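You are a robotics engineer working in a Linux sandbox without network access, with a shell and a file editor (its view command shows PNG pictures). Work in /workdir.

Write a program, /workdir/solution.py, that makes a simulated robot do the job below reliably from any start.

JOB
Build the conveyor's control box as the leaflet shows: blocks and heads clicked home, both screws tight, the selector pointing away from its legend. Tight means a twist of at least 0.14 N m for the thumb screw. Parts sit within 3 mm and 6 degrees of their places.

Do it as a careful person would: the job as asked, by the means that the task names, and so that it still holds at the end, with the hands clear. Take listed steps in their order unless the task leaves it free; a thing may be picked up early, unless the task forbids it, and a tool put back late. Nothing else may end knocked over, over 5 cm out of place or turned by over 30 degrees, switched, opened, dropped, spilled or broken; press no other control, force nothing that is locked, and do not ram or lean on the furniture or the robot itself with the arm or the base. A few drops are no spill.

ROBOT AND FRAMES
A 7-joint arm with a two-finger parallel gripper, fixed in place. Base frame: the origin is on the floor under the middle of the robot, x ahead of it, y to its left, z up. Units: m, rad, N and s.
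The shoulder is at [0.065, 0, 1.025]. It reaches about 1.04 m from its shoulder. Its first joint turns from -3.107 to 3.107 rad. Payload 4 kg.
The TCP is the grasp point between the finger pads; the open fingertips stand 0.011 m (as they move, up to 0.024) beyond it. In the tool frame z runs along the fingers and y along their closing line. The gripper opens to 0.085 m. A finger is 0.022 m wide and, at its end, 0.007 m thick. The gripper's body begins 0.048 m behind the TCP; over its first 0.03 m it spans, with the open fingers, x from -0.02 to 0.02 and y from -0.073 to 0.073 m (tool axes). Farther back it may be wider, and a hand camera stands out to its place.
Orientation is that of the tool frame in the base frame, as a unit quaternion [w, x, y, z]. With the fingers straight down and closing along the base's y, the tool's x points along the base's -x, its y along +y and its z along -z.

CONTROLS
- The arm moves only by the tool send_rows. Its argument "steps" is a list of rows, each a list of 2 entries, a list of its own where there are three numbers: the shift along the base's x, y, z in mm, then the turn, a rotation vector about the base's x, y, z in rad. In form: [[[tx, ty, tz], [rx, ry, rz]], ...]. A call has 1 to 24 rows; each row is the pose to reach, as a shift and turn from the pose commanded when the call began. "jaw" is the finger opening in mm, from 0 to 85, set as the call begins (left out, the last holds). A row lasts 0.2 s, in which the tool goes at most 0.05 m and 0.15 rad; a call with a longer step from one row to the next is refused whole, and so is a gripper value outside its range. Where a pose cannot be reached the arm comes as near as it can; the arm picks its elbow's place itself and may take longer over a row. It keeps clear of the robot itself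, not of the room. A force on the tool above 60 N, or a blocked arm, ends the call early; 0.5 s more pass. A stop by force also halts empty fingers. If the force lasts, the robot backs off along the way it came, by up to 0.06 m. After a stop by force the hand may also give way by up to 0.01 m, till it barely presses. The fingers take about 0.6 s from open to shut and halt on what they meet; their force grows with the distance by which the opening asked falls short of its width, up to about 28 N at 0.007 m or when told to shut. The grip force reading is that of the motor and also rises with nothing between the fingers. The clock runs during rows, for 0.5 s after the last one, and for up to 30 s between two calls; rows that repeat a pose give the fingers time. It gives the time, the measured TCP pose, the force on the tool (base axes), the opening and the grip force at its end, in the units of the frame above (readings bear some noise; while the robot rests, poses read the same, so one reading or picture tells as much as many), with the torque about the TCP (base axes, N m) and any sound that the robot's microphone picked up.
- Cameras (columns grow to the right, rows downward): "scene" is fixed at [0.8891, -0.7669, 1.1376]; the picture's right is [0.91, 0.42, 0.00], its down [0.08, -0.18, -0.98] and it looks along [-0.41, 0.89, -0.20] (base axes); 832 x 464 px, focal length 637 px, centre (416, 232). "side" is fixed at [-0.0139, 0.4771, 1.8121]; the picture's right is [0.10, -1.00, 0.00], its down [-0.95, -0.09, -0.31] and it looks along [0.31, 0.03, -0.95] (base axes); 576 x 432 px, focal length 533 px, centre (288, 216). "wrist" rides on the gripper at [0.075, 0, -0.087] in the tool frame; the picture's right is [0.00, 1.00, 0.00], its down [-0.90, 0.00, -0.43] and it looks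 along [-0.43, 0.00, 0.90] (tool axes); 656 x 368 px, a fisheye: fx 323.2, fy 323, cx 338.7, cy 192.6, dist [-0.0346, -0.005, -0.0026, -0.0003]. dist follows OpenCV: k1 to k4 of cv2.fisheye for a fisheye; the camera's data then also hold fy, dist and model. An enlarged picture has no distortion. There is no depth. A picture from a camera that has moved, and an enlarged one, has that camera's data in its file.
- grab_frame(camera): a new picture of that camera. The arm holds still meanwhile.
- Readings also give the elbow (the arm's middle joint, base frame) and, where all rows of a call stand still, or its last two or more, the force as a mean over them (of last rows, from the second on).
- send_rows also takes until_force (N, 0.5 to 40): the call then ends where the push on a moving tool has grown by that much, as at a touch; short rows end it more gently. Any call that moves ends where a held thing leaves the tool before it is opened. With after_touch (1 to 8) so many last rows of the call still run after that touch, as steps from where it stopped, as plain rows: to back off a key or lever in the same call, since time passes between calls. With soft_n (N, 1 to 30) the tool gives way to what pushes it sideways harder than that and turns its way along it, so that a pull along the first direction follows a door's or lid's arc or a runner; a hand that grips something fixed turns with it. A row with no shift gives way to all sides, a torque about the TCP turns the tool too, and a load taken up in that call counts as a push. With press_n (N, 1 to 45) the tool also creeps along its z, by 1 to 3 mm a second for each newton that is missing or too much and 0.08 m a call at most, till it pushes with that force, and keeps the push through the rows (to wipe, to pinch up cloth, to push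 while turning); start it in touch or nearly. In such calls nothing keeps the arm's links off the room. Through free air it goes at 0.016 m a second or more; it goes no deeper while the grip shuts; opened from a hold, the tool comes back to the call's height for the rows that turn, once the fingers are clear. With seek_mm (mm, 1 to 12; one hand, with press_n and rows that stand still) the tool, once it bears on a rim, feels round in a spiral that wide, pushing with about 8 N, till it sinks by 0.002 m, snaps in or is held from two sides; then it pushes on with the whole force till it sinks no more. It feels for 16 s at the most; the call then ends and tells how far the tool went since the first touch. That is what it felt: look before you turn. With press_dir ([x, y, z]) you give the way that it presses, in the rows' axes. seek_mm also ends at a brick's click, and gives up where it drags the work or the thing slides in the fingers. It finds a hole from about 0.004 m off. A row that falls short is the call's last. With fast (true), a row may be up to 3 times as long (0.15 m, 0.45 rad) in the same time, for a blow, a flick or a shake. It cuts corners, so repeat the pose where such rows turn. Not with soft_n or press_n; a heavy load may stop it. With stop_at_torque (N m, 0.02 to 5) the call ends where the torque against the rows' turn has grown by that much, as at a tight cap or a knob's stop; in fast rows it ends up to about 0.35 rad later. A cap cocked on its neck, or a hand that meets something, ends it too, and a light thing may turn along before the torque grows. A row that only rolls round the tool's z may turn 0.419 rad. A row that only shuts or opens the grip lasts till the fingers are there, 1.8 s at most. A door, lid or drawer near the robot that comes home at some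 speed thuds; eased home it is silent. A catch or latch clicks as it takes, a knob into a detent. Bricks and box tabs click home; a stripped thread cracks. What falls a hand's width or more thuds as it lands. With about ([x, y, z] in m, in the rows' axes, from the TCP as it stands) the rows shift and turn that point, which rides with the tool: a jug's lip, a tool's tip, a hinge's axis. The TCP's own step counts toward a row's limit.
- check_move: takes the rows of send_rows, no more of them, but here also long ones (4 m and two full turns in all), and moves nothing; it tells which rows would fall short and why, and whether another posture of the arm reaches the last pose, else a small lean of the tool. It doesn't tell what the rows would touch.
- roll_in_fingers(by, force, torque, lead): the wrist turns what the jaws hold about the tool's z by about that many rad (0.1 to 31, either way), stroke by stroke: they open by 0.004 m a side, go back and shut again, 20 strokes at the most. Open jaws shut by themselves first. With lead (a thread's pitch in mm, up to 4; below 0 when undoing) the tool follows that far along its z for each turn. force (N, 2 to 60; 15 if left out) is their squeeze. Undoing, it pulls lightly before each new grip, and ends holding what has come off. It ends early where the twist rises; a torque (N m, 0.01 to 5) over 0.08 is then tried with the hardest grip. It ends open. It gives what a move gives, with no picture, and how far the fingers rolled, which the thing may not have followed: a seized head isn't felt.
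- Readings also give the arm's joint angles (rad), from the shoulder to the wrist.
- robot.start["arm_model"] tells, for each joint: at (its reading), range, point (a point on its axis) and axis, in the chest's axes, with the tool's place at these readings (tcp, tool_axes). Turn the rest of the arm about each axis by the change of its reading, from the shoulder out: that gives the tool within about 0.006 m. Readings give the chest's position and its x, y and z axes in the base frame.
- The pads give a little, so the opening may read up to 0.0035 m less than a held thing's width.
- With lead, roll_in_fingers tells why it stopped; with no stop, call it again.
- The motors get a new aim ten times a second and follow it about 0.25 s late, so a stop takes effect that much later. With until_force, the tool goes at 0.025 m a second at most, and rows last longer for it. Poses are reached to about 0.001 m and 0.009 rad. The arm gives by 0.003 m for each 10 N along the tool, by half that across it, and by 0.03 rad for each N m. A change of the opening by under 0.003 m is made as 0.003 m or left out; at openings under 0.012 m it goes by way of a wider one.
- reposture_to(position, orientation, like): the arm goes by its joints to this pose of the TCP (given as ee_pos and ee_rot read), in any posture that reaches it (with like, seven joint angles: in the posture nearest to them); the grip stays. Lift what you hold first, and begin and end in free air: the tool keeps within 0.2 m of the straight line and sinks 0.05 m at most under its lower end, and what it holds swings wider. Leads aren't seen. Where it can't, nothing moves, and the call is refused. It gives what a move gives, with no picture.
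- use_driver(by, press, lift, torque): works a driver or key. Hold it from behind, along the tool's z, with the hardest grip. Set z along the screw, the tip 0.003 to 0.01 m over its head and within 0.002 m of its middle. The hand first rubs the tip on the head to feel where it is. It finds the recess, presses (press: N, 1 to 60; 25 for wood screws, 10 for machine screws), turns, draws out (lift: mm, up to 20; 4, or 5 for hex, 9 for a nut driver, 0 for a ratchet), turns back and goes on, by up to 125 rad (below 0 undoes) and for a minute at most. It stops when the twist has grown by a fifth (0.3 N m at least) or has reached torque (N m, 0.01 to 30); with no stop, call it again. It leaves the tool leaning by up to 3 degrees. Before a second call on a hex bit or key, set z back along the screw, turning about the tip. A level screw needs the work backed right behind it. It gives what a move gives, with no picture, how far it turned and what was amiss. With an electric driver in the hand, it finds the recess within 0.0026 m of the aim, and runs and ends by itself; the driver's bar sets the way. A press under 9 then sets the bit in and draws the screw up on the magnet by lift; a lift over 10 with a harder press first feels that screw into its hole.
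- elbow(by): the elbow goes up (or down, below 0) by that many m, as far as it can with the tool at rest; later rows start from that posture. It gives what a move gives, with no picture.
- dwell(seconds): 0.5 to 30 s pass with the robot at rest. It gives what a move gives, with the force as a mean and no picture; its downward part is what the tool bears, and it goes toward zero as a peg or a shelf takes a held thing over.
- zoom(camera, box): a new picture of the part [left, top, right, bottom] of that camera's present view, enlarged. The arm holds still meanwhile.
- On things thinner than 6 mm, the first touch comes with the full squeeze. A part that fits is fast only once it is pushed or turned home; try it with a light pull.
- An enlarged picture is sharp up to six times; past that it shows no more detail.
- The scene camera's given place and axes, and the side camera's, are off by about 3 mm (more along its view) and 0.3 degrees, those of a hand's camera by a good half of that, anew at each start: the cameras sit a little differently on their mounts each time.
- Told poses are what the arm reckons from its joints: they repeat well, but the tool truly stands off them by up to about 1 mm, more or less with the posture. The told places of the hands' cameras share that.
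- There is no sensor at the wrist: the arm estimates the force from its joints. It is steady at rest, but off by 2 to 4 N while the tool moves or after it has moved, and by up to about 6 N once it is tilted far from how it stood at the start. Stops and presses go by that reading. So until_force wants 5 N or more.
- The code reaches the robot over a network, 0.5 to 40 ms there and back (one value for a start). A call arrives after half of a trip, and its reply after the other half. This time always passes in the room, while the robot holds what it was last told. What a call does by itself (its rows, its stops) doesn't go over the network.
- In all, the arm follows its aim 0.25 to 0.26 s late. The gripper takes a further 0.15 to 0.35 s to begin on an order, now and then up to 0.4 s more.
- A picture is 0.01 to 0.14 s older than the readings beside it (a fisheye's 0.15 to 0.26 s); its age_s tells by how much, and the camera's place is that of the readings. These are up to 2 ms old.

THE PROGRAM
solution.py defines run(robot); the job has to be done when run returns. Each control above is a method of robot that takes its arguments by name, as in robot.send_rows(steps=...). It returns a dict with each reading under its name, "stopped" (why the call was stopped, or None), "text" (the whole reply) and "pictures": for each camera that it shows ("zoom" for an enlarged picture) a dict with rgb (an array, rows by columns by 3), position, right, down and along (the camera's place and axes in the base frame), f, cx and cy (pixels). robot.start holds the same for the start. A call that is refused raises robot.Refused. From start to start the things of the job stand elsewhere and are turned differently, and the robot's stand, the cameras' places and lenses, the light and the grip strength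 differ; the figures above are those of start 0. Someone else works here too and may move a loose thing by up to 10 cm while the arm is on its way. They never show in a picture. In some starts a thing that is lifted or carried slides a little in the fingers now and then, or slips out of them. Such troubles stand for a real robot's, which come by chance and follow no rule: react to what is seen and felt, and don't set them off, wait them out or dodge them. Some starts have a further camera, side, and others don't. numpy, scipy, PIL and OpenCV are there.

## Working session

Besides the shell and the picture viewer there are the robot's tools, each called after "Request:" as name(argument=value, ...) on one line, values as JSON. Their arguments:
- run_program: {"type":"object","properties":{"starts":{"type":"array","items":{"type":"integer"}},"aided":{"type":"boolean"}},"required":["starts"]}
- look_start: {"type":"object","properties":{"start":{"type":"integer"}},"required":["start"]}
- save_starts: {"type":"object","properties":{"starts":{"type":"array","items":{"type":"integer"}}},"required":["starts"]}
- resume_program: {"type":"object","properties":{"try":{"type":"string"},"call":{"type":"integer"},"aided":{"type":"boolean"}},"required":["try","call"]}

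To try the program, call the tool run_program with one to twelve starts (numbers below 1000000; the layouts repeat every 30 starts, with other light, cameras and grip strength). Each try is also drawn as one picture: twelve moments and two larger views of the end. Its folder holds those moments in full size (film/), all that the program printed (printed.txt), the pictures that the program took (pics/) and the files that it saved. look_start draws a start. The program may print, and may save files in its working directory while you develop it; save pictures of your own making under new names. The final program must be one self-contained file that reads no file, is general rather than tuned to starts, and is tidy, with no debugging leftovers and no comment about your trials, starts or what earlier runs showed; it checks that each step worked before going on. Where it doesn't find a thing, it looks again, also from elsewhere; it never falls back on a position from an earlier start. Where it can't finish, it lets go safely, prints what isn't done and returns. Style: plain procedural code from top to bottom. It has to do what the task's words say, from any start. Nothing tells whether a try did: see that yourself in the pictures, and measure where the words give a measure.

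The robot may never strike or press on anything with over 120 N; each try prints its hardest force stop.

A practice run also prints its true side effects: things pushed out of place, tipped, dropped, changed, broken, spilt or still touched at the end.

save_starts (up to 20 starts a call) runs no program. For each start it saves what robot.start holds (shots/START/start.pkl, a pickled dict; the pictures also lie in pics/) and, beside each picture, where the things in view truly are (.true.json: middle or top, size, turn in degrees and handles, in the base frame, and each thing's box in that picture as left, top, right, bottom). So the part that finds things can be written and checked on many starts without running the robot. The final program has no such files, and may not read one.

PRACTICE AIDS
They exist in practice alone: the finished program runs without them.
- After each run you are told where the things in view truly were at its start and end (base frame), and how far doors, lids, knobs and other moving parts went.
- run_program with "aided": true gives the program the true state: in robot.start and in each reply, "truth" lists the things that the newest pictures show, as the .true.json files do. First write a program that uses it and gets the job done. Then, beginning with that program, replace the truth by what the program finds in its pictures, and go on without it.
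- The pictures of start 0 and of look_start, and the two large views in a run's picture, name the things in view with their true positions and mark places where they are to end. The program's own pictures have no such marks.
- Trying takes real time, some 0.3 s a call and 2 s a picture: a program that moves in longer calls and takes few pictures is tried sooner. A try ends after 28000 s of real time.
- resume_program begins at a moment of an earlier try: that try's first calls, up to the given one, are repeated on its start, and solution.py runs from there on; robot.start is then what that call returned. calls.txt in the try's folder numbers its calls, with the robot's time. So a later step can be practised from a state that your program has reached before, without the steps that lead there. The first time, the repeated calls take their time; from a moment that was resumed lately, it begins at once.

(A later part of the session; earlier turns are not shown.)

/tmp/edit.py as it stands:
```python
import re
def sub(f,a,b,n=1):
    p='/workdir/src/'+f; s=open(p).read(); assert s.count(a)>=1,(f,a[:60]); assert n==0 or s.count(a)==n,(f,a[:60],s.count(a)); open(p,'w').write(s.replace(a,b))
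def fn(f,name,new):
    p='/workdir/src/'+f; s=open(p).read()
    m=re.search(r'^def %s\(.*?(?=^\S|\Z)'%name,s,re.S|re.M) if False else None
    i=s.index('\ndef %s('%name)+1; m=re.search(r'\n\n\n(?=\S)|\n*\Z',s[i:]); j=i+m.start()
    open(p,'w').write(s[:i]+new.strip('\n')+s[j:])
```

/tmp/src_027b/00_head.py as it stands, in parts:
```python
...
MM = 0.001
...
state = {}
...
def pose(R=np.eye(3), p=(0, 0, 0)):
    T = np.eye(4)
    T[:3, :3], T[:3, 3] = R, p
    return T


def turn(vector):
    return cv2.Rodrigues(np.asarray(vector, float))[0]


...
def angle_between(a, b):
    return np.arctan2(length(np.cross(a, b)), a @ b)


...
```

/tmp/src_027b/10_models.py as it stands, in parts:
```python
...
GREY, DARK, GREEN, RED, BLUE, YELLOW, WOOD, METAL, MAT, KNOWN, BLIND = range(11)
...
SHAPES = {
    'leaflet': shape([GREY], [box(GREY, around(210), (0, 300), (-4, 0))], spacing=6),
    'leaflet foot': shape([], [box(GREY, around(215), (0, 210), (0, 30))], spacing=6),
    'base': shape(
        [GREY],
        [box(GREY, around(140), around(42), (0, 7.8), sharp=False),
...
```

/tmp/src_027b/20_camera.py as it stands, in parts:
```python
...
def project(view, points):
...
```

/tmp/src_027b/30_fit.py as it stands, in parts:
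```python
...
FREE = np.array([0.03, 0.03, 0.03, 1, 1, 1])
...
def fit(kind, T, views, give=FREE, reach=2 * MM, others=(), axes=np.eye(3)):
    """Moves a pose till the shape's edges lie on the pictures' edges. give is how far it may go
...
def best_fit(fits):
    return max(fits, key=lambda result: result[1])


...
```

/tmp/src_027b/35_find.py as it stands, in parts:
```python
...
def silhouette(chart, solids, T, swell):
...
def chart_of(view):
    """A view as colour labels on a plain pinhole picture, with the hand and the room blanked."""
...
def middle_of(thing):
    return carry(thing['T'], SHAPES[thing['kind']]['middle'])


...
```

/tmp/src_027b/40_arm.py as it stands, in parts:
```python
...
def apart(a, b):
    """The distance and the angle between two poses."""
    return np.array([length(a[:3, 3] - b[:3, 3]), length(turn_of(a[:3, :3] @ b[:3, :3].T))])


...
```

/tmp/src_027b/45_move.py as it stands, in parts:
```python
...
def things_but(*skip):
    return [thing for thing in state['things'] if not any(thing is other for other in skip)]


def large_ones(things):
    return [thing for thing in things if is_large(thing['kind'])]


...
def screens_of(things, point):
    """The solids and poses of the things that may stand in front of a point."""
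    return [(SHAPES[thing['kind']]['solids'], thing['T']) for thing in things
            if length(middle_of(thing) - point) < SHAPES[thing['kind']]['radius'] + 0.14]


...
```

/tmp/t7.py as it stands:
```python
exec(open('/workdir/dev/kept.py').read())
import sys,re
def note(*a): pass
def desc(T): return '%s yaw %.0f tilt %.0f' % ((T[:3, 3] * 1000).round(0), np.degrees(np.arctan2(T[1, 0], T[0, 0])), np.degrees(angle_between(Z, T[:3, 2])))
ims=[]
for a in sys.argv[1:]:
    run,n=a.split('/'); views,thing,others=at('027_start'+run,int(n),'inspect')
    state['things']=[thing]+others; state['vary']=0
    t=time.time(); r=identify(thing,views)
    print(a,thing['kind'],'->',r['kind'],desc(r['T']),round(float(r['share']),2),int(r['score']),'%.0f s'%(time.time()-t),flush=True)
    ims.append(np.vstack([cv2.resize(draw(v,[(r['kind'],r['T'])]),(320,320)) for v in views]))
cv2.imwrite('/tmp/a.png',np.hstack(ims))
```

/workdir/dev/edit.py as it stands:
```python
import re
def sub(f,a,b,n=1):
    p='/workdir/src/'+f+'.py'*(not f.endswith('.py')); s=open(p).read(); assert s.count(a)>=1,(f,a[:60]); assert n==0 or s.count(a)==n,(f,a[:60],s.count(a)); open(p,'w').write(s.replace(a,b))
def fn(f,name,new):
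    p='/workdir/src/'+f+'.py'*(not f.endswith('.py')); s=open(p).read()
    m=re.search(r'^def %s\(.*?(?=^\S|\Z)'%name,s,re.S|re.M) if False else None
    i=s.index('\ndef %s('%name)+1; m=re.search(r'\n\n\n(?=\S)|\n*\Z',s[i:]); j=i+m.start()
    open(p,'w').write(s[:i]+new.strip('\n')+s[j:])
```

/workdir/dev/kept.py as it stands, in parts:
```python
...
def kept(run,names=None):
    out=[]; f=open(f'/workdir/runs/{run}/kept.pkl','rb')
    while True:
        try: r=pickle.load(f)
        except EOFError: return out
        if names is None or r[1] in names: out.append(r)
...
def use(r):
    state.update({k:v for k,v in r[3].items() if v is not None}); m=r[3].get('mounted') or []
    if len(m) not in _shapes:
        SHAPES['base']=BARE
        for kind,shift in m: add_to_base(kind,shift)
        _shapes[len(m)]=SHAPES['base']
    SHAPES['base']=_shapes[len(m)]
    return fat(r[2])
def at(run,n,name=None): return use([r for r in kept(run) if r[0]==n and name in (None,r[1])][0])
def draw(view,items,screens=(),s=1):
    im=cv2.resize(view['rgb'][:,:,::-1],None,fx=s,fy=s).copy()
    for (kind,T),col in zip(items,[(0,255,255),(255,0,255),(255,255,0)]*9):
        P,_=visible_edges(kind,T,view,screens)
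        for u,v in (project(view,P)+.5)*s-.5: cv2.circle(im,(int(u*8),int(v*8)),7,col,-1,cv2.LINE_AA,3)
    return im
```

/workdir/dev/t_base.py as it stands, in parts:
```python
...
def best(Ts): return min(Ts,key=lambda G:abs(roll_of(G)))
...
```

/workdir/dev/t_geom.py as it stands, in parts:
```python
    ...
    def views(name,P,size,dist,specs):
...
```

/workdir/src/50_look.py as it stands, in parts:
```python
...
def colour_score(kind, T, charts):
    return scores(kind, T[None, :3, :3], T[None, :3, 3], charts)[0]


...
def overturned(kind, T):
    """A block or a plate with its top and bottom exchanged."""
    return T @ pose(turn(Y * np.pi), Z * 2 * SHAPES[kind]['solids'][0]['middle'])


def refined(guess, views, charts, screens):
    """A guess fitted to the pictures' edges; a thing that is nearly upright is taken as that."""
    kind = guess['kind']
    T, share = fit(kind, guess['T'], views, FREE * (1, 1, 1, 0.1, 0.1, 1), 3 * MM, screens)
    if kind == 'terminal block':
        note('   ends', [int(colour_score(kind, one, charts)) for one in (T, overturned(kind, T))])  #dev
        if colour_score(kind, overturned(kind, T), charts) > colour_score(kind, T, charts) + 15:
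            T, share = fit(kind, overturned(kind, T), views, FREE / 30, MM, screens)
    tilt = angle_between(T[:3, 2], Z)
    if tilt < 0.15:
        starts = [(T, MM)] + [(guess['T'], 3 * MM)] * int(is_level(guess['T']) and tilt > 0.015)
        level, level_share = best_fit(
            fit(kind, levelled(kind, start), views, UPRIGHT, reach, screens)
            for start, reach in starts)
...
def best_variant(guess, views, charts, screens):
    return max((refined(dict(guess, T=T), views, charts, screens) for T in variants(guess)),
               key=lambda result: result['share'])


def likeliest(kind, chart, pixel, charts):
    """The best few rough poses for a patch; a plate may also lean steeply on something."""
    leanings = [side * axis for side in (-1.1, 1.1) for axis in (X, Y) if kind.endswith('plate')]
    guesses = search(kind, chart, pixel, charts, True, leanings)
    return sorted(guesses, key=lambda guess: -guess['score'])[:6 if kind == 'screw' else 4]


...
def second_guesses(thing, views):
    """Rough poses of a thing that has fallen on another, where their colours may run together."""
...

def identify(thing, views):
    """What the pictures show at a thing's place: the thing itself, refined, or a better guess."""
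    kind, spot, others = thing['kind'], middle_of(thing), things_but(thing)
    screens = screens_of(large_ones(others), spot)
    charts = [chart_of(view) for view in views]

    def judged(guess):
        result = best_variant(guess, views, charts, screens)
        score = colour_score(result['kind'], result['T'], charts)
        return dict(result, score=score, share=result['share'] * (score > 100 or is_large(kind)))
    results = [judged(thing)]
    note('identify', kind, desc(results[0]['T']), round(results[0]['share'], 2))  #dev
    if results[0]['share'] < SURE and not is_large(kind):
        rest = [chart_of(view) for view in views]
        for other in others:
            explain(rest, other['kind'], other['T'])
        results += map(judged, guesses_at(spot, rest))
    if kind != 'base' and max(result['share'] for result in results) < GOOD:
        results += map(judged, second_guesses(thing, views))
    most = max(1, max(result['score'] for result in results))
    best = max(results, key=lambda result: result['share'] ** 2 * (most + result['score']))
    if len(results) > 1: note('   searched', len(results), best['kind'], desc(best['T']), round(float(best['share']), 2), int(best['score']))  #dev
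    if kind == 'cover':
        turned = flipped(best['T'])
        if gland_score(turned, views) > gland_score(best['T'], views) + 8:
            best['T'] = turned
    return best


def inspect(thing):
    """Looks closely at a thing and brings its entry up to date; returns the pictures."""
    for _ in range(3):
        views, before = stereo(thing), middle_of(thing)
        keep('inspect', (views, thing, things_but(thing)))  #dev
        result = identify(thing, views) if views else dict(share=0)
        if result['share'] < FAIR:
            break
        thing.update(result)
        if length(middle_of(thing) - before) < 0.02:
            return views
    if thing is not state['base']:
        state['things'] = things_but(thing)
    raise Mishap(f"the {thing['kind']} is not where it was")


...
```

View /tmp/a.png

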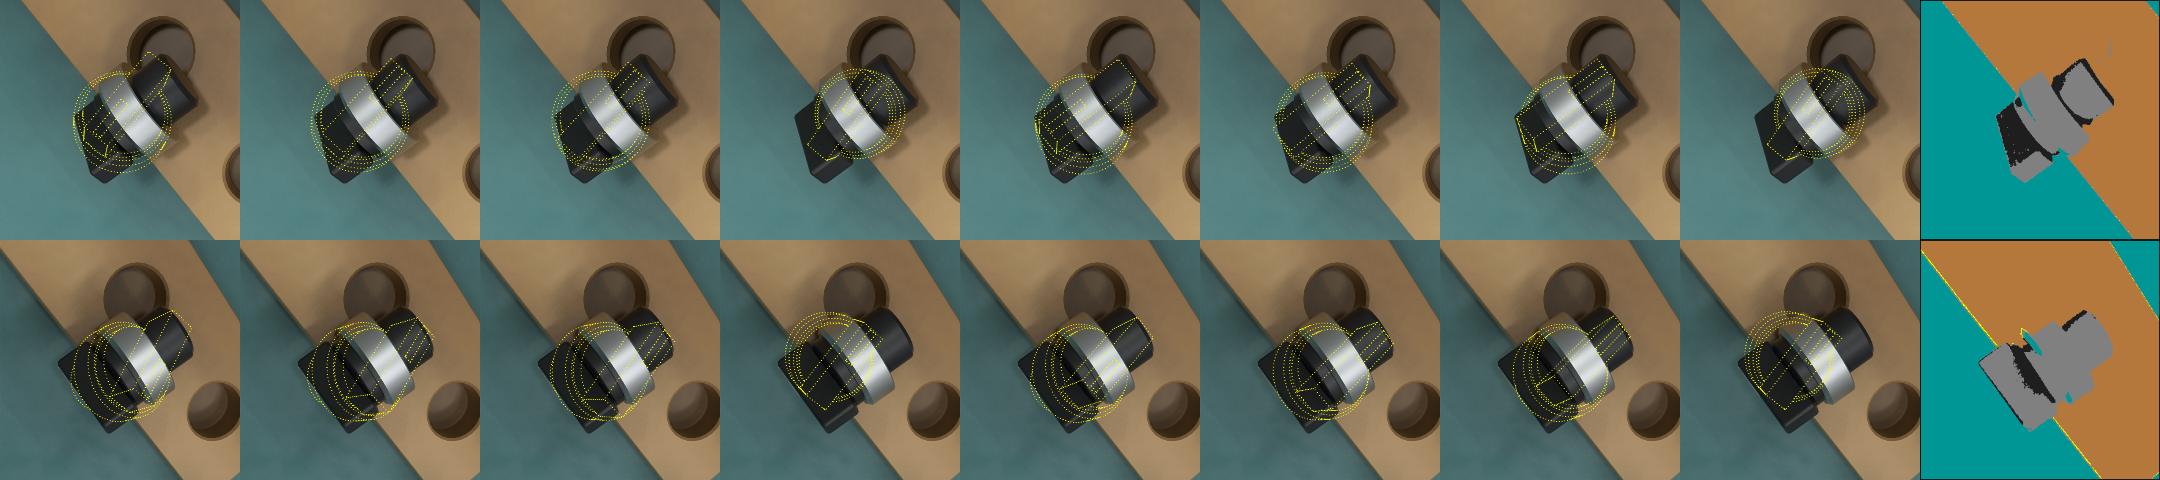

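```bash
cd /workdir; export OPENBLAS_NUM_THREADS=1; cat > /tmp/t9.py <<'E'
exec(open('/workdir/dev/kept.py').read())
import sys,re
def note(*a): pass
def desc(T): return '%s axis %s' % ((T[:3, 3] * 1000).round(0), T[:3,2].round(2))
ims=[]
for a in sys.argv[1:]:
    run,n=a.split('/'); views,thing,others=at('027_start'+run,int(n),'inspect')
    state['things']=[thing]+others; state['vary']=0
    charts=[chart_of(v) for v in views]; screens=screens_of(large_ones(others),middle_of(thing))
    kind=thing['kind']
    g0=max(second_guesses(thing,views),key=lambda g:g['score']); mid=middle_of(g0); print(mid)
    t=time.time(); res=[]
    for rest in SHAPES[kind]['rests'][1:]:
        for yaw in np.arange(12)*np.pi/6:
            R=turn(Z*yaw)@rest
            T=pose(R,mid-R@SHAPES[kind]['middle'])
            cs=colour_score(kind,T,charts)
            T,s=fit(kind,T,views,FREE,5*MM,screens)
            res.append((s,cs,T))
    res.sort(key=lambda r:-r[0]); print(time.time()-t)
    for s,cs,T in res[:6]:
        r=best_variant(dict(kind=kind,T=T),views,charts,screens)
        print(round(s,2),int(cs),desc(T),'->',desc(r['T']),round(float(r['share']),2),int(colour_score(kind,r['T'],charts)))
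        ims.append(np.vstack([cv2.resize(draw(v,[(kind,r['T'])]),(160,160)) for v in views]))
    print(sorted(int(r[1]) for r in res)[::-1][:20])
cv2.imwrite('/tmp/a.png',np.hstack(ims))
E
python3 /tmp/t9.py 95/940 95/983; sed -n '/^def fit(/,/^def best_fit/p' src/30_fit.py
```

```text
[0.59  0.142 0.784]
8.829317569732666
0.67 932 [608. 157. 778.] axis [-0.76 -0.65  0.  ] -> [608. 157. 777.] axis [-0.76 -0.65  0.01] 0.74 1129
0.64 937 [608. 157. 778.] axis [-0.76 -0.65  0.01] -> [608. 157. 778.] axis [-0.76 -0.65  0.01] 0.74 1126
0.29 943 [601. 157. 793.] axis [-0.52 -0.67 -0.53] -> [601. 157. 792.] axis [-0.51 -0.66 -0.54] 0.31 1051
0.29 939 [601. 157. 793.] axis [-0.52 -0.67 -0.53] -> [601. 157. 792.] axis [-0.51 -0.67 -0.54] 0.31 1059
0.28 827 [603. 160. 781.] axis [-0.51 -0.86 -0.01] -> [606. 158. 779.] axis [-0.66 -0.75  0.  ] 0.33 1029
0.28 835 [603. 160. 781.] axis [-0.51 -0.86 -0.01] -> [606. 159. 781.] axis [-0.64 -0.77 -0.04] 0.39 1013
[1046, 1030, 943, 939, 937, 932, 901, 877, 870, 866, 865, 861, 835, 827, 823, 818, 808, 802, 802, 779]
[0.591 0.142 0.782]
8.646831274032593
0.62 819 [608. 157. 777.] axis [-0.76 -0.65  0.01] -> [608. 157. 777.] axis [-0.76 -0.65  0.01] 0.73 1020
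0.61 812 [608. 157. 777.] axis [-0.76 -0.65  0.01] -> [608. 157. 777.] axis [-0.76 -0.65  0.01] 0.73 1022
0.32 818 [605. 159. 778.] axis [-0.59 -0.81 -0.03] -> [608. 157. 777.] axis [-0.76 -0.65  0.01] 0.73 1010
0.31 847 [605. 159. 778.] axis [-0.59 -0.81 -0.03] -> [608. 157. 777.] axis [-0.76 -0.65  0.01] 0.73 1010
0.28 800 [575. 134. 785.] axis [ 0.83  0.45 -0.33] -> [576. 134. 784.] axis [ 0.82  0.5  -0.29] 0.33 832
0.28 796 [575. 134. 785.] axis [ 0.83  0.45 -0.32] -> [576. 134. 784.] axis [ 0.82  0.49 -0.29] 0.33 856
[912, 904, 898, 877, 847, 819, 818, 812, 804, 800, 800, 798, 797, 796, 766, 764, 763, 753, 752, 750]
def fit(kind, T, views, give=FREE, reach=2 * MM, others=(), axes=np.eye(3)):
    """Moves a pose till the shape's edges lie on the pictures' edges. give is how far it may go
    along and about the axes. As the arm's told poses err, the shape may slip a little in each view
    but the last. Returns the pose and the share of the edges that was found."""
    model, start, slips = SHAPES[kind], T, np.zeros((len(views), 3))
    basis = np.kron(np.eye(2), axes)
    stiffness = block_diag(basis @ np.diag(1 / give ** 2) @ basis.T,
                           np.eye(slips.size - 3) / POSE_ERROR ** 2)
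    for scale in np.r_[np.geomspace(reach, 0.3 * MM, 8), 0.3 * MM, 0.3 * MM]:
        middle = carry(T, model['middle'])
        gone = np.r_[middle - carry(start, model['middle']),
                     turn_of(T[:3, :3] @ start[:3, :3].T), slips[:-1].ravel()]
        parts = [edge_equations(kind, shifted(T, slip), view, scale, others)
                 for view, slip in zip(views, slips)]
        points, across, offset, weight, fits = (np.concatenate(part) for part in zip(*parts))
        if len(points) < 15:
            return start, 0.0
        rows = np.hstack([across, np.cross(points - middle, across),
                          block_diag(*(part[1] for part in parts))[:, :-3]])
        normal = rows.T @ (rows * weight[:, None]) + stiffness
        step = np.linalg.solve(normal, rows.T @ (weight * offset) - stiffness @ gone)
        if model['turns'] == 0:
            step[3:6] -= T[:3, 2] * (step[3:6] @ T[:3, 2])
        T = nudged(T, step[:6], middle)
        slips[:-1] = np.clip(slips[:-1] + step[6:].reshape(-1, 3), -2 * MM, 2 * MM)
    return T, float(fits.mean())


def best_fit(fits):
```

```bash
cd /workdir; export OPENBLAS_NUM_THREADS=1; cat > /tmp/t10.py <<'E'
exec(open('/workdir/dev/kept.py').read())
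import sys,re,glob
def note(*a): pass
def desc(T): return '%s axis %s' % ((T[:3, 3] * 1000).round(0), T[:3,2].round(2))
for a in sys.argv[1:]:
    run,n=a.split('/'); views,thing,others=at('027_start'+run,int(n),'inspect')
    state['things']=[thing]+others; state['vary']=0
    charts=[chart_of(v) for v in views]; screens=screens_of(large_ones(others),middle_of(thing))
    r=identify(thing,views); kind=r['kind']
    for T in (r['T'],overturned(kind,r['T'])):
        T,s=fit(kind,T,views,FREE/30,MM,screens)
        print(a,kind,desc(T),round(s,2),int(colour_score(kind,T,charts)))
E
python3 /tmp/t10.py 90/218 92/300 92/398; sed -n '/^def block_shape/,/^$/p;/block/p' src/10_models.py; grep -n "identify.* block .*tilt \([3-9][0-9]\|1[0-9][0-9]\)" runs/02[2-7]*/log.txt | cut -c1-150 | head -50
```

```text
90/218 red block [267. 483. 766.] axis [ 0.75  0.65 -0.11] 0.86 1772
90/218 red block [288. 501. 763.] axis [-0.75 -0.65  0.11] 0.78 1716
92/300 red block [454. -30. 768.] axis [ 0.12  0.95 -0.29] 0.82 1736
92/300 red block [458.  -3. 760.] axis [-0.12 -0.95  0.29] 0.81 1786
92/398 terminal block [457. -35. 754.] axis [0.05 0.79 0.61] 0.61 1259
92/398 terminal block [458. -13. 771.] axis [-0.05 -0.79 -0.61] 0.6 1252
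def block_shape(colour, plunger, count):
def block_shape(colour, plunger, count):
    solids = [box(colour, around(5.7), around(17.7), (0, 28))]
    solids += [rod(METAL, 3, (28, 28.5), y=y) for y in ((-12, 0, 12), (-12, 12))[plunger]]
    if plunger:
        solids.append(rod(GREY if colour == GREY else DARK, 3, (28, 32.7)))
    rests = [(0, 90, 0), (90, 0, 0)] + [(180, 0, 0)] * (not plunger)
    return shape([colour], solids, rests=rests, turns=2, count=count,
                 grips=[((0, 0, 17), Y, 35.8), ((0, 0, 17), X, 11.8)])

POCKETS = [(-59, 'green block'), (-37, 'lamp block'), (-11, 'green block'), (11, 'green block'),
           (37, 'red block'), (59, 'red block'), (80, 'terminal block')]
BLOCK_COLOURS = {'green block': GREEN, 'lamp block': GREY, 'red block': RED,
                 'terminal block': BLUE}
    'green block': block_shape(GREEN, True, 3),
    'red block': block_shape(RED, True, 2),
    'lamp block': block_shape(GREY, True, 1),
    'terminal block': block_shape(BLUE, False, 1),
    blocks at first, and the cover's once that is on."""
    if kind.endswith('block'):
runs/027_start77/log.txt:49:166 identify lamp block [157.6 452.4 746.6] yaw -180.0 tilt 90.4 0.83
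runs/027_start78/log.txt:115:308 identify terminal block [157.  293.2 746.1] yaw -82.2 tilt 94.5 0.82
runs/027_start86/log.txt:18:79 identify green block [401.6 361.7 746.1] yaw -157.7 tilt 89.7 0.84
runs/027_start90/log.txt:328:1299 identify red block [329.8 494.6 746.1] yaw 7.9 tilt 91.2 0.75
runs/027_start90/log.txt:330:1307 identify red block [329.7 494.9 746.3] yaw 60.0 tilt 90.6 0.73
runs/027_start90/log.txt:333:1337 identify red block [330.  494.7 746.2] yaw -19.1 tilt 89.4 0.73
runs/027_start92/log.txt:78:222 identify red block [302.2  95.2 746. ] yaw 76.7 tilt 89.4 0.8
runs/027_start92/log.txt:118:323 identify red block [593.5 132.9 761. ] yaw 111.3 tilt 137.0 0.43
runs/027_start92/log.txt:149:398 identify terminal block [461.3 -29.5 780.5] yaw 88.4 tilt 174.2 0.36
runs/027_start92/log.txt:156:402 identify terminal block [451.9 -43.3 783.7] yaw 6.3 tilt 76.1 0.41
runs/027_start92/log.txt:163:406 identify terminal block [455.7  -8.2 753.4] yaw -87.8 tilt 179.8 0.37
runs/027_start92/log.txt:175:439 identify terminal block [459.5 -16.7 767.7] yaw 89.9 tilt 38.2 0.29
runs/027_start92/log.txt:192:463 identify terminal block [456.7 -12.3 780.7] yaw 142.3 tilt 93.0 0.37
runs/027_start92/log.txt:207:509 identify terminal block [456.2 -36.7 783. ] yaw 93.6 tilt 132.3 0.27
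runs/027_start93/log.txt:47:142 identify green block [297.  456.7 765. ] yaw 107.7 tilt 92.8 0.75
```

```bash
cd /workdir; export OPENBLAS_NUM_THREADS=1; grep -n "\(identify\|searched [0-9]*\) \(red\|green\|lamp\) block .*tilt \([4-9][0-9]\|1[0-9][0-9]\)\.[0-9] 0\.[6-9]" runs/0[12]*/log.txt | sed 's/runs.//; s/.log.txt:[0-9]*:/ /' | awk '{k=$1 $4; if(!(k in s)){s[k]=1; print}}' > /tmp/ly.txt; wc -l /tmp/ly.txt; cat > /tmp/t10.py <<'E'
exec(open('/workdir/dev/kept.py').read())
import sys,re,glob
def note(*a): pass
def desc(T): return '%s axis %s' % ((T[:3, 3] * 1000).round(0), T[:3,2].round(2))
ims=[]
for l in open('/tmp/ly.txt'):
    run,n=l.split()[:2]
    try: views,thing,others=at(run,int(n),'inspect')
    except Exception as e: print(run,n,'skip',repr(e)[:50]); continue
    state['things']=[thing]+others; state['vary']=0; state.setdefault('left',{k:1 for k in SHAPES})
    charts=[chart_of(v) for v in views]; screens=screens_of(large_ones(others),middle_of(thing))
    r=identify(thing,views); kind=r['kind']; out=[]
    for T in (r['T'],overturned(kind,r['T'])):
        T,s=fit(kind,T,views,FREE/30,MM,screens)
        out+=[round(s,2),int(colour_score(kind,T,charts))]
    print(run,n,kind,out,flush=True)
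    ims.append(cv2.resize(draw(views[0],[(kind,r['T'])]),(200,200)))
ims+=[ims[0]*0]*(-len(ims)%9)
cv2.imwrite('/tmp/a.png',np.vstack([np.hstack(ims[i:i+9]) for i in range(0,len(ims),9)]))
E
timeout 560 python3 /tmp/t10.py
```

```text
10 /tmp/ly.txt
019_start18 176 green block [0.77, 1489, 0.7, 1461]
019_start19 265 red block [0.83, 1444, 0.72, 1414]
019_start7 140 red block [0.82, 792, 0.78, 694]
020_start13 175 green block [0.78, 1435, 0.74, 1424]
020_start16 253 red block [0.75, 966, 0.69, 939]
027_start77 166 lamp block [0.82, 1102, 0.71, 1080]
027_start86 79 green block [0.78, 1476, 0.67, 1431]
027_start90 1299 red block [0.75, 1399, 0.64, 1374]
027_start92 222 red block [0.79, 1478, 0.68, 1453]
027_start93 142 green block [0.74, 1744, 0.66, 1732]
```

```bash
cd /workdir; export OPENBLAS_NUM_THREADS=1; cat > /tmp/e8.py <<'E'
exec(open('/workdir/dev/edit.py').read())
sub('50_look', """    if kind == 'terminal block':
        note('   ends'""", """    if kind == 'terminal block' or kind.endswith('block') and T[2, 2] < 0.7:
        note('   ends'""")
fn('50_look','second_guesses','''
def second_guesses(thing, views, screens):
    """Rough poses of a thing that has fallen on another, where their colours may run together:
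    those that its colours suggest, and the way of lying there that fits the edges best."""
    kind, charts = thing['kind'], [chart_of(view) for view in views]
    for other, chart in product(things_but(thing), charts):
        for solid in SHAPES[other['kind']]['solids']:
            if solid['half'].min() > MM:
                mask = silhouette(chart, [solid], other['T'], 0.5 * MM)
                chart['labels'][mask & (chart['labels'] == solid['colour'])] = KNOWN
    guesses = [guess for chart in charts
               for guess in likeliest(kind, chart, project(chart, middle_of(thing)), charts)]
    model, middle = SHAPES[kind], middle_of(max(guesses, key=lambda guess: guess['score']))
    turns = [turn(Z * k * np.pi / 6) @ rest for rest in model['rests'] for k in range(12)]
    T, share = best_fit(fit(kind, pose(R, middle - R @ model['middle']), views, FREE, 5 * MM, screens)
                        for R in turns)
    return guesses + [dict(kind=kind, T=T)] * (share > 0.5)
''')
sub('50_look',"second_guesses(thing, views))","second_guesses(thing, views, screens))")
sub('50_look',"""    T, share = best_fit(fit(kind, pose(R, middle - R @ model['middle']), views, FREE, 5 * MM, screens)
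                        for R in turns)
""","""    starts = [pose(R, middle - R @ model['middle']) for R in turns]
    T, share = best_fit(fit(kind, start, views, FREE, 5 * MM, screens) for start in starts)
""")
E
python3 /tmp/e8.py; python3 /tmp/t7.py 90/218 92/300 92/398 95/940 95/983 86/327
```

```text
90/218 red block -> red block [267. 483. 766.] yaw -122 tilt 96 0.87 1764 12 s
92/300 red block -> red block [458.  -3. 760.] yaw -93 tilt 73 0.81 1786 17 s
92/398 terminal block -> terminal block [457. -35. 754.] yaw 92 tilt 53 0.6 1262 14 s
95/940 selector head -> selector head [608. 157. 777.] yaw 130 tilt 90 0.74 1129 43 s
95/983 selector head -> selector head [608. 157. 777.] yaw 130 tilt 90 0.73 1020 38 s
86/327 cover -> cover [563. 355. 750.] yaw 51 tilt 20 0.76 20968 28 s
```

View /tmp/a.png

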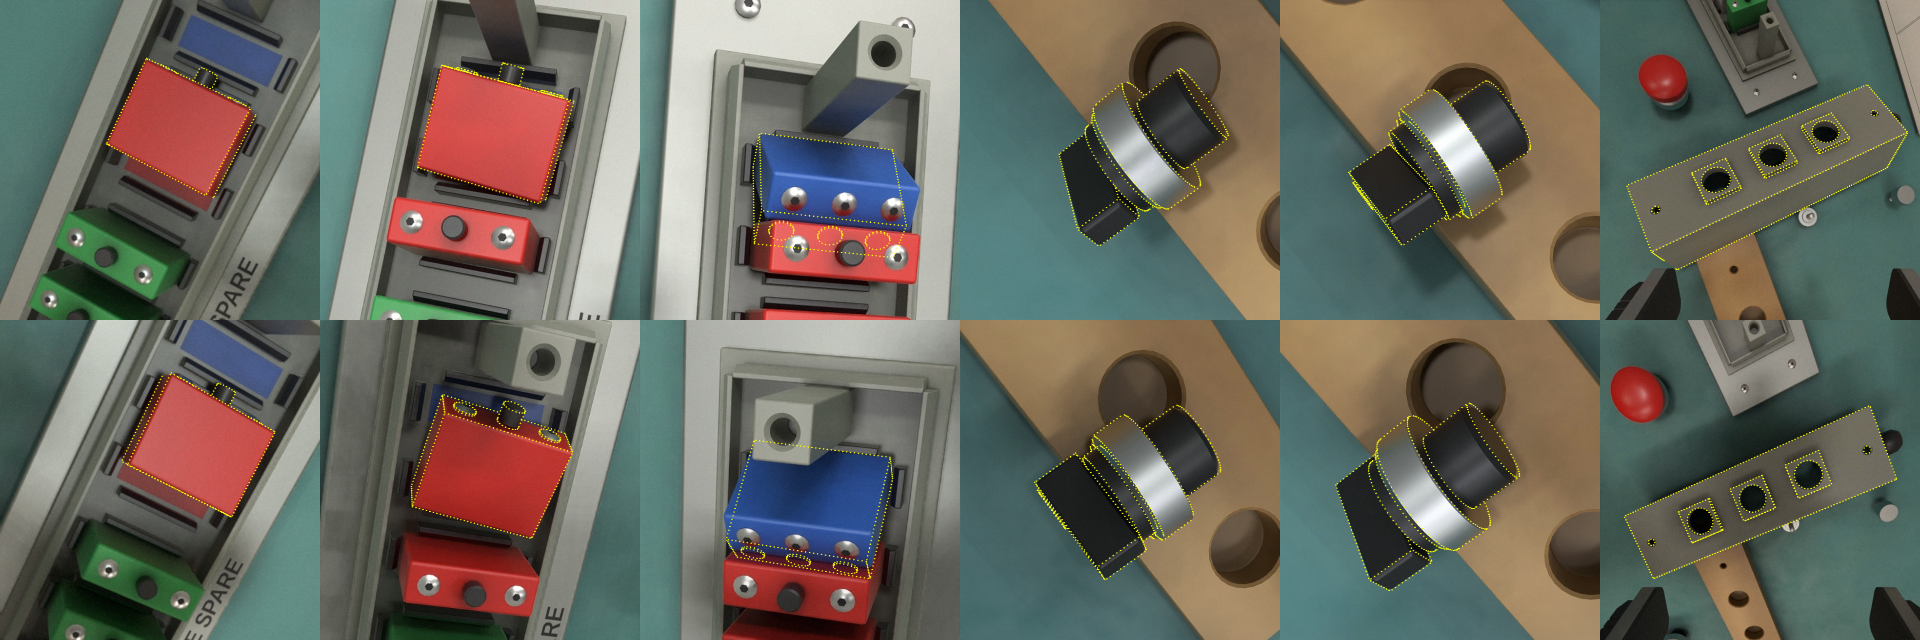

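```bash
cd /workdir; export OPENBLAS_NUM_THREADS=1; cat > /tmp/t11.py <<'E'
exec(open('/workdir/dev/kept.py').read())
import sys,re,glob
def note(*a): pass
def desc(T): return '%s yaw %.0f tilt %.0f' % ((T[:3, 3] * 1000).round(1), np.degrees(np.arctan2(T[1, 0], T[0, 0])), np.degrees(angle_between(Z, T[:3, 2])))
old=dict(globals()); 
src=open('/tmp/src_026/50_look.py').read()
i=src.index('def identify'); j=src.index('def inspect')
exec(src[i:j].replace('def identify','def identify0'))
for run in sys.argv[1:]:
  for rec in kept(run,['inspect']):
    views,thing,others=use(rec)
    state['things']=[thing]+others; state['vary']=0
    t=time.time(); r=identify(thing,views); t1=time.time(); r0=identify0(thing,views); t2=time.time()
    d=apart(r['T'],r0['T'])
    if r['kind']!=r0['kind'] or d[0]>0.0005 or d[1]>0.02 or abs(r['share']-r0['share'])>0.03 or t1-t>2*(t2-t1)+1:
        print(run,rec[0],thing['kind'],'|',r['kind'],desc(r['T']),round(float(r['share']),2),int(r['score']),'|',r0['kind'],desc(r0['T']),round(float(r0['share']),2),'%.0f %.0f s'%(t1-t,t2-t1),flush=True)
    elif r['score']<200: print(run,rec[0],r['kind'],'low score',int(r['score']),flush=True)
  print(run,'done',flush=True)
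E
(timeout 550 python3 /tmp/t11.py 026_start63 026_start60 026_start65 > /tmp/o1 2>&1 &  timeout 550 python3 /tmp/t11.py 026_start69 026_start71 026_start73 > /tmp/o2 2>&1; wait); cat /tmp/o1 /tmp/o2; diff <(sed -n '/^def identify/,/^def inspect/p' /tmp/src_026/50_look.py) <(sed -n '/^def identify/,/^def inspect/p' src/50_look.py)
```

```text
026_start63 213 cover | cover [860.5 378.8 740.6] yaw -174 tilt 0 0.75 11929 | cover [769.6 335.6 739.3] yaw -170 tilt 0 0.06 9 3 s
026_start63 done
026_start60 459 white plate | white plate [136.1 861.9 743.2] yaw 45 tilt 5 0.92 363 | white plate [136.2 862.2 740.5] yaw 45 tilt 0 0.91 10 10 s
026_start60 done
026_start65 done
026_start69 done
026_start71 done
026_start73 328 screw | screw [ 399.5 -114.7  738.7] yaw -85 tilt 0 0.69 279 | screw [ 399.5 -114.7  738.7] yaw 163 tilt 0 0.69 29 28 s
026_start73 566 mushroom head | mushroom head [495.6 -76.3 845.4] yaw -149 tilt 144 0.35 285 | mushroom head [466.1 -64.8 807.2] yaw -120 tilt 0 0.0 3 1 s
026_start73 598 mushroom head | mushroom head [398.6 -52.7 755. ] yaw -172 tilt 82 0.67 1693 | mushroom head [398.6 -52.7 755. ] yaw 74 tilt 82 0.68 2 2 s
026_start73 651 mushroom head | mushroom head [398.7 -52.7 754.6] yaw 16 tilt 82 0.69 1702 | mushroom head [398.7 -52.7 754.6] yaw 179 tilt 82 0.69 2 2 s
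026_start73 done
6c6,11
<     results = [best_variant(thing, views, charts, screens)]
---
> 
>     def judged(guess):
>         result = best_variant(guess, views, charts, screens)
>         score = colour_score(result['kind'], result['T'], charts)
>         return dict(result, score=score, share=result['share'] * (score > 100 or is_large(kind)))
>     results = [judged(thing)]
8,20c13,19
<     T = results[0]['T']
<     if kind == 'cover': note('   gland', gland_score(T, views), gland_score(flipped(T), views))  #dev
<     if kind == 'cover' and gland_score(flipped(T), views) > gland_score(T, views) + 8:
<         return dict(results[0], T=flipped(T))
<     if is_large(kind) or results[0]['share'] > SURE and colour_score(kind, T, charts) > 100:
<         return results[0]
<     rest = [chart_of(view) for view in views]
<     for other in others:
<         explain(rest, other['kind'], other['T'])
<     results += [best_variant(guess, views, charts, screens) for guess in guesses_at(spot, rest)]
<     for result in results:
<         result['score'] = colour_score(result['kind'], result['T'], charts)
<         result['share'] *= result['score'] > 100
---
>     if results[0]['share'] < SURE and not is_large(kind):
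>         rest = [chart_of(view) for view in views]
>         for other in others:
>             explain(rest, other['kind'], other['T'])
>         results += map(judged, guesses_at(spot, rest))
>     if kind != 'base' and max(result['share'] for result in results) < GOOD:
>         results += map(judged, second_guesses(thing, views, screens))
22,24c21,27
<     results.sort(key=lambda result: -result['share'] ** 2 * (most + result['score']))
<     note('   searched', [(r['kind'], desc(r['T']), round(float(r['share']), 2), int(r['score'])) for r in results[:4]])  #dev
<     return results[0]
---
>     best = max(results, key=lambda result: result['share'] ** 2 * (most + result['score']))
>     if len(results) > 1: note('   searched', len(results), best['kind'], desc(best['T']), round(float(best['share']), 2), int(best['score']))  #dev
>     if kind == 'cover':
>         turned = flipped(best['T'])
>         if gland_score(turned, views) > gland_score(best['T'], views) + 8:
>             best['T'] = turned
>     return best
```

```bash
cd /workdir; export OPENBLAS_NUM_THREADS=1; cat > /tmp/e9.py <<'E'
exec(open('/workdir/dev/edit.py').read())
sub('50_look',"""    T, share = best_fit(fit(kind, start, views, FREE, 5 * MM, screens) for start in starts)
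    return guesses + [dict(kind=kind, T=T)] * (share > 0.5)
""","""    T, _ = best_fit(fit(kind, start, views, FREE, 5 * MM, screens) for start in starts)
    return guesses + [dict(kind=kind, T=T)]
""")
sub('50_look',"""        results += map(judged, second_guesses(thing, views, screens))
""","""        more = map(judged, second_guesses(thing, views, screens))
        results += [result for result in more if result['share'] > 0.5]
""")
E
python3 /tmp/e9.py; python3 /tmp/t7.py 92/398 95/940 86/327; python3 dev/build.py final; awk 'length>100' solution.py; python3 /tmp/lint.py; cat dev/build.py
```

```text
92/398 terminal block -> terminal block [457. -33. 755.] yaw 89 tilt 31 0.83 1337 16 s
95/940 selector head -> selector head [608. 157. 777.] yaw 130 tilt 90 0.74 1129 39 s
86/327 cover -> cover [563. 355. 750.] yaw 51 tilt 20 0.76 20994 29 s
unused ['run']
unused imports []
"""build.py            -> solution.py with dev hooks
   build.py final      -> without
   build.py RUN STEP   -> with hooks, resuming from that step's checkpoint (prints the call number)"""
import sys,glob,pickle,base64,zlib
src=''.join(open(f).read() for f in sorted(glob.glob('/workdir/src/*.py')))
if sys.argv[1:]==['final']:
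    src=''.join(l for l in src.splitlines(True) if not l.rstrip().endswith('#dev'))
else:
    src+=open('/workdir/dev/hooks.py').read()
    if len(sys.argv)==3:
        f=open(f'/workdir/runs/{sys.argv[1]}/checkpoints.pkl','rb')
        while True:
            c=pickle.load(f)
            if c[0]==int(sys.argv[2]): break
        src+='RESUME = %r\n'%base64.b64encode(zlib.compress(pickle.dumps(c))).decode(); print('call',c[1])
open('/workdir/solution.py','w').write(src); compile(src,'solution.py','exec')
```

```bash
cd /workdir; rm -rf /tmp/src_028; cp -r src /tmp/src_028; python3 dev/build.py; grep -c "faults" solution.py; tail -5 solution.py; df -h /workdir | tail -1; du -sh runs
```

```text
0
    number, COUNT[0], s = pickle.loads(zlib.decompress(base64.b64decode(RESUME)))
    state.update(s); state['mounted'] = []
    for kind, shift in s.get('mounted', []): add_to_base(kind, shift)
    state['lens'] = view_of(state['robot'].grab_frame(camera='wrist')['pictures']['wrist']); COUNT[0] += 1
    return number
/dev/vda        252G  8.0G   74G  10% /
6.4G	runs
```

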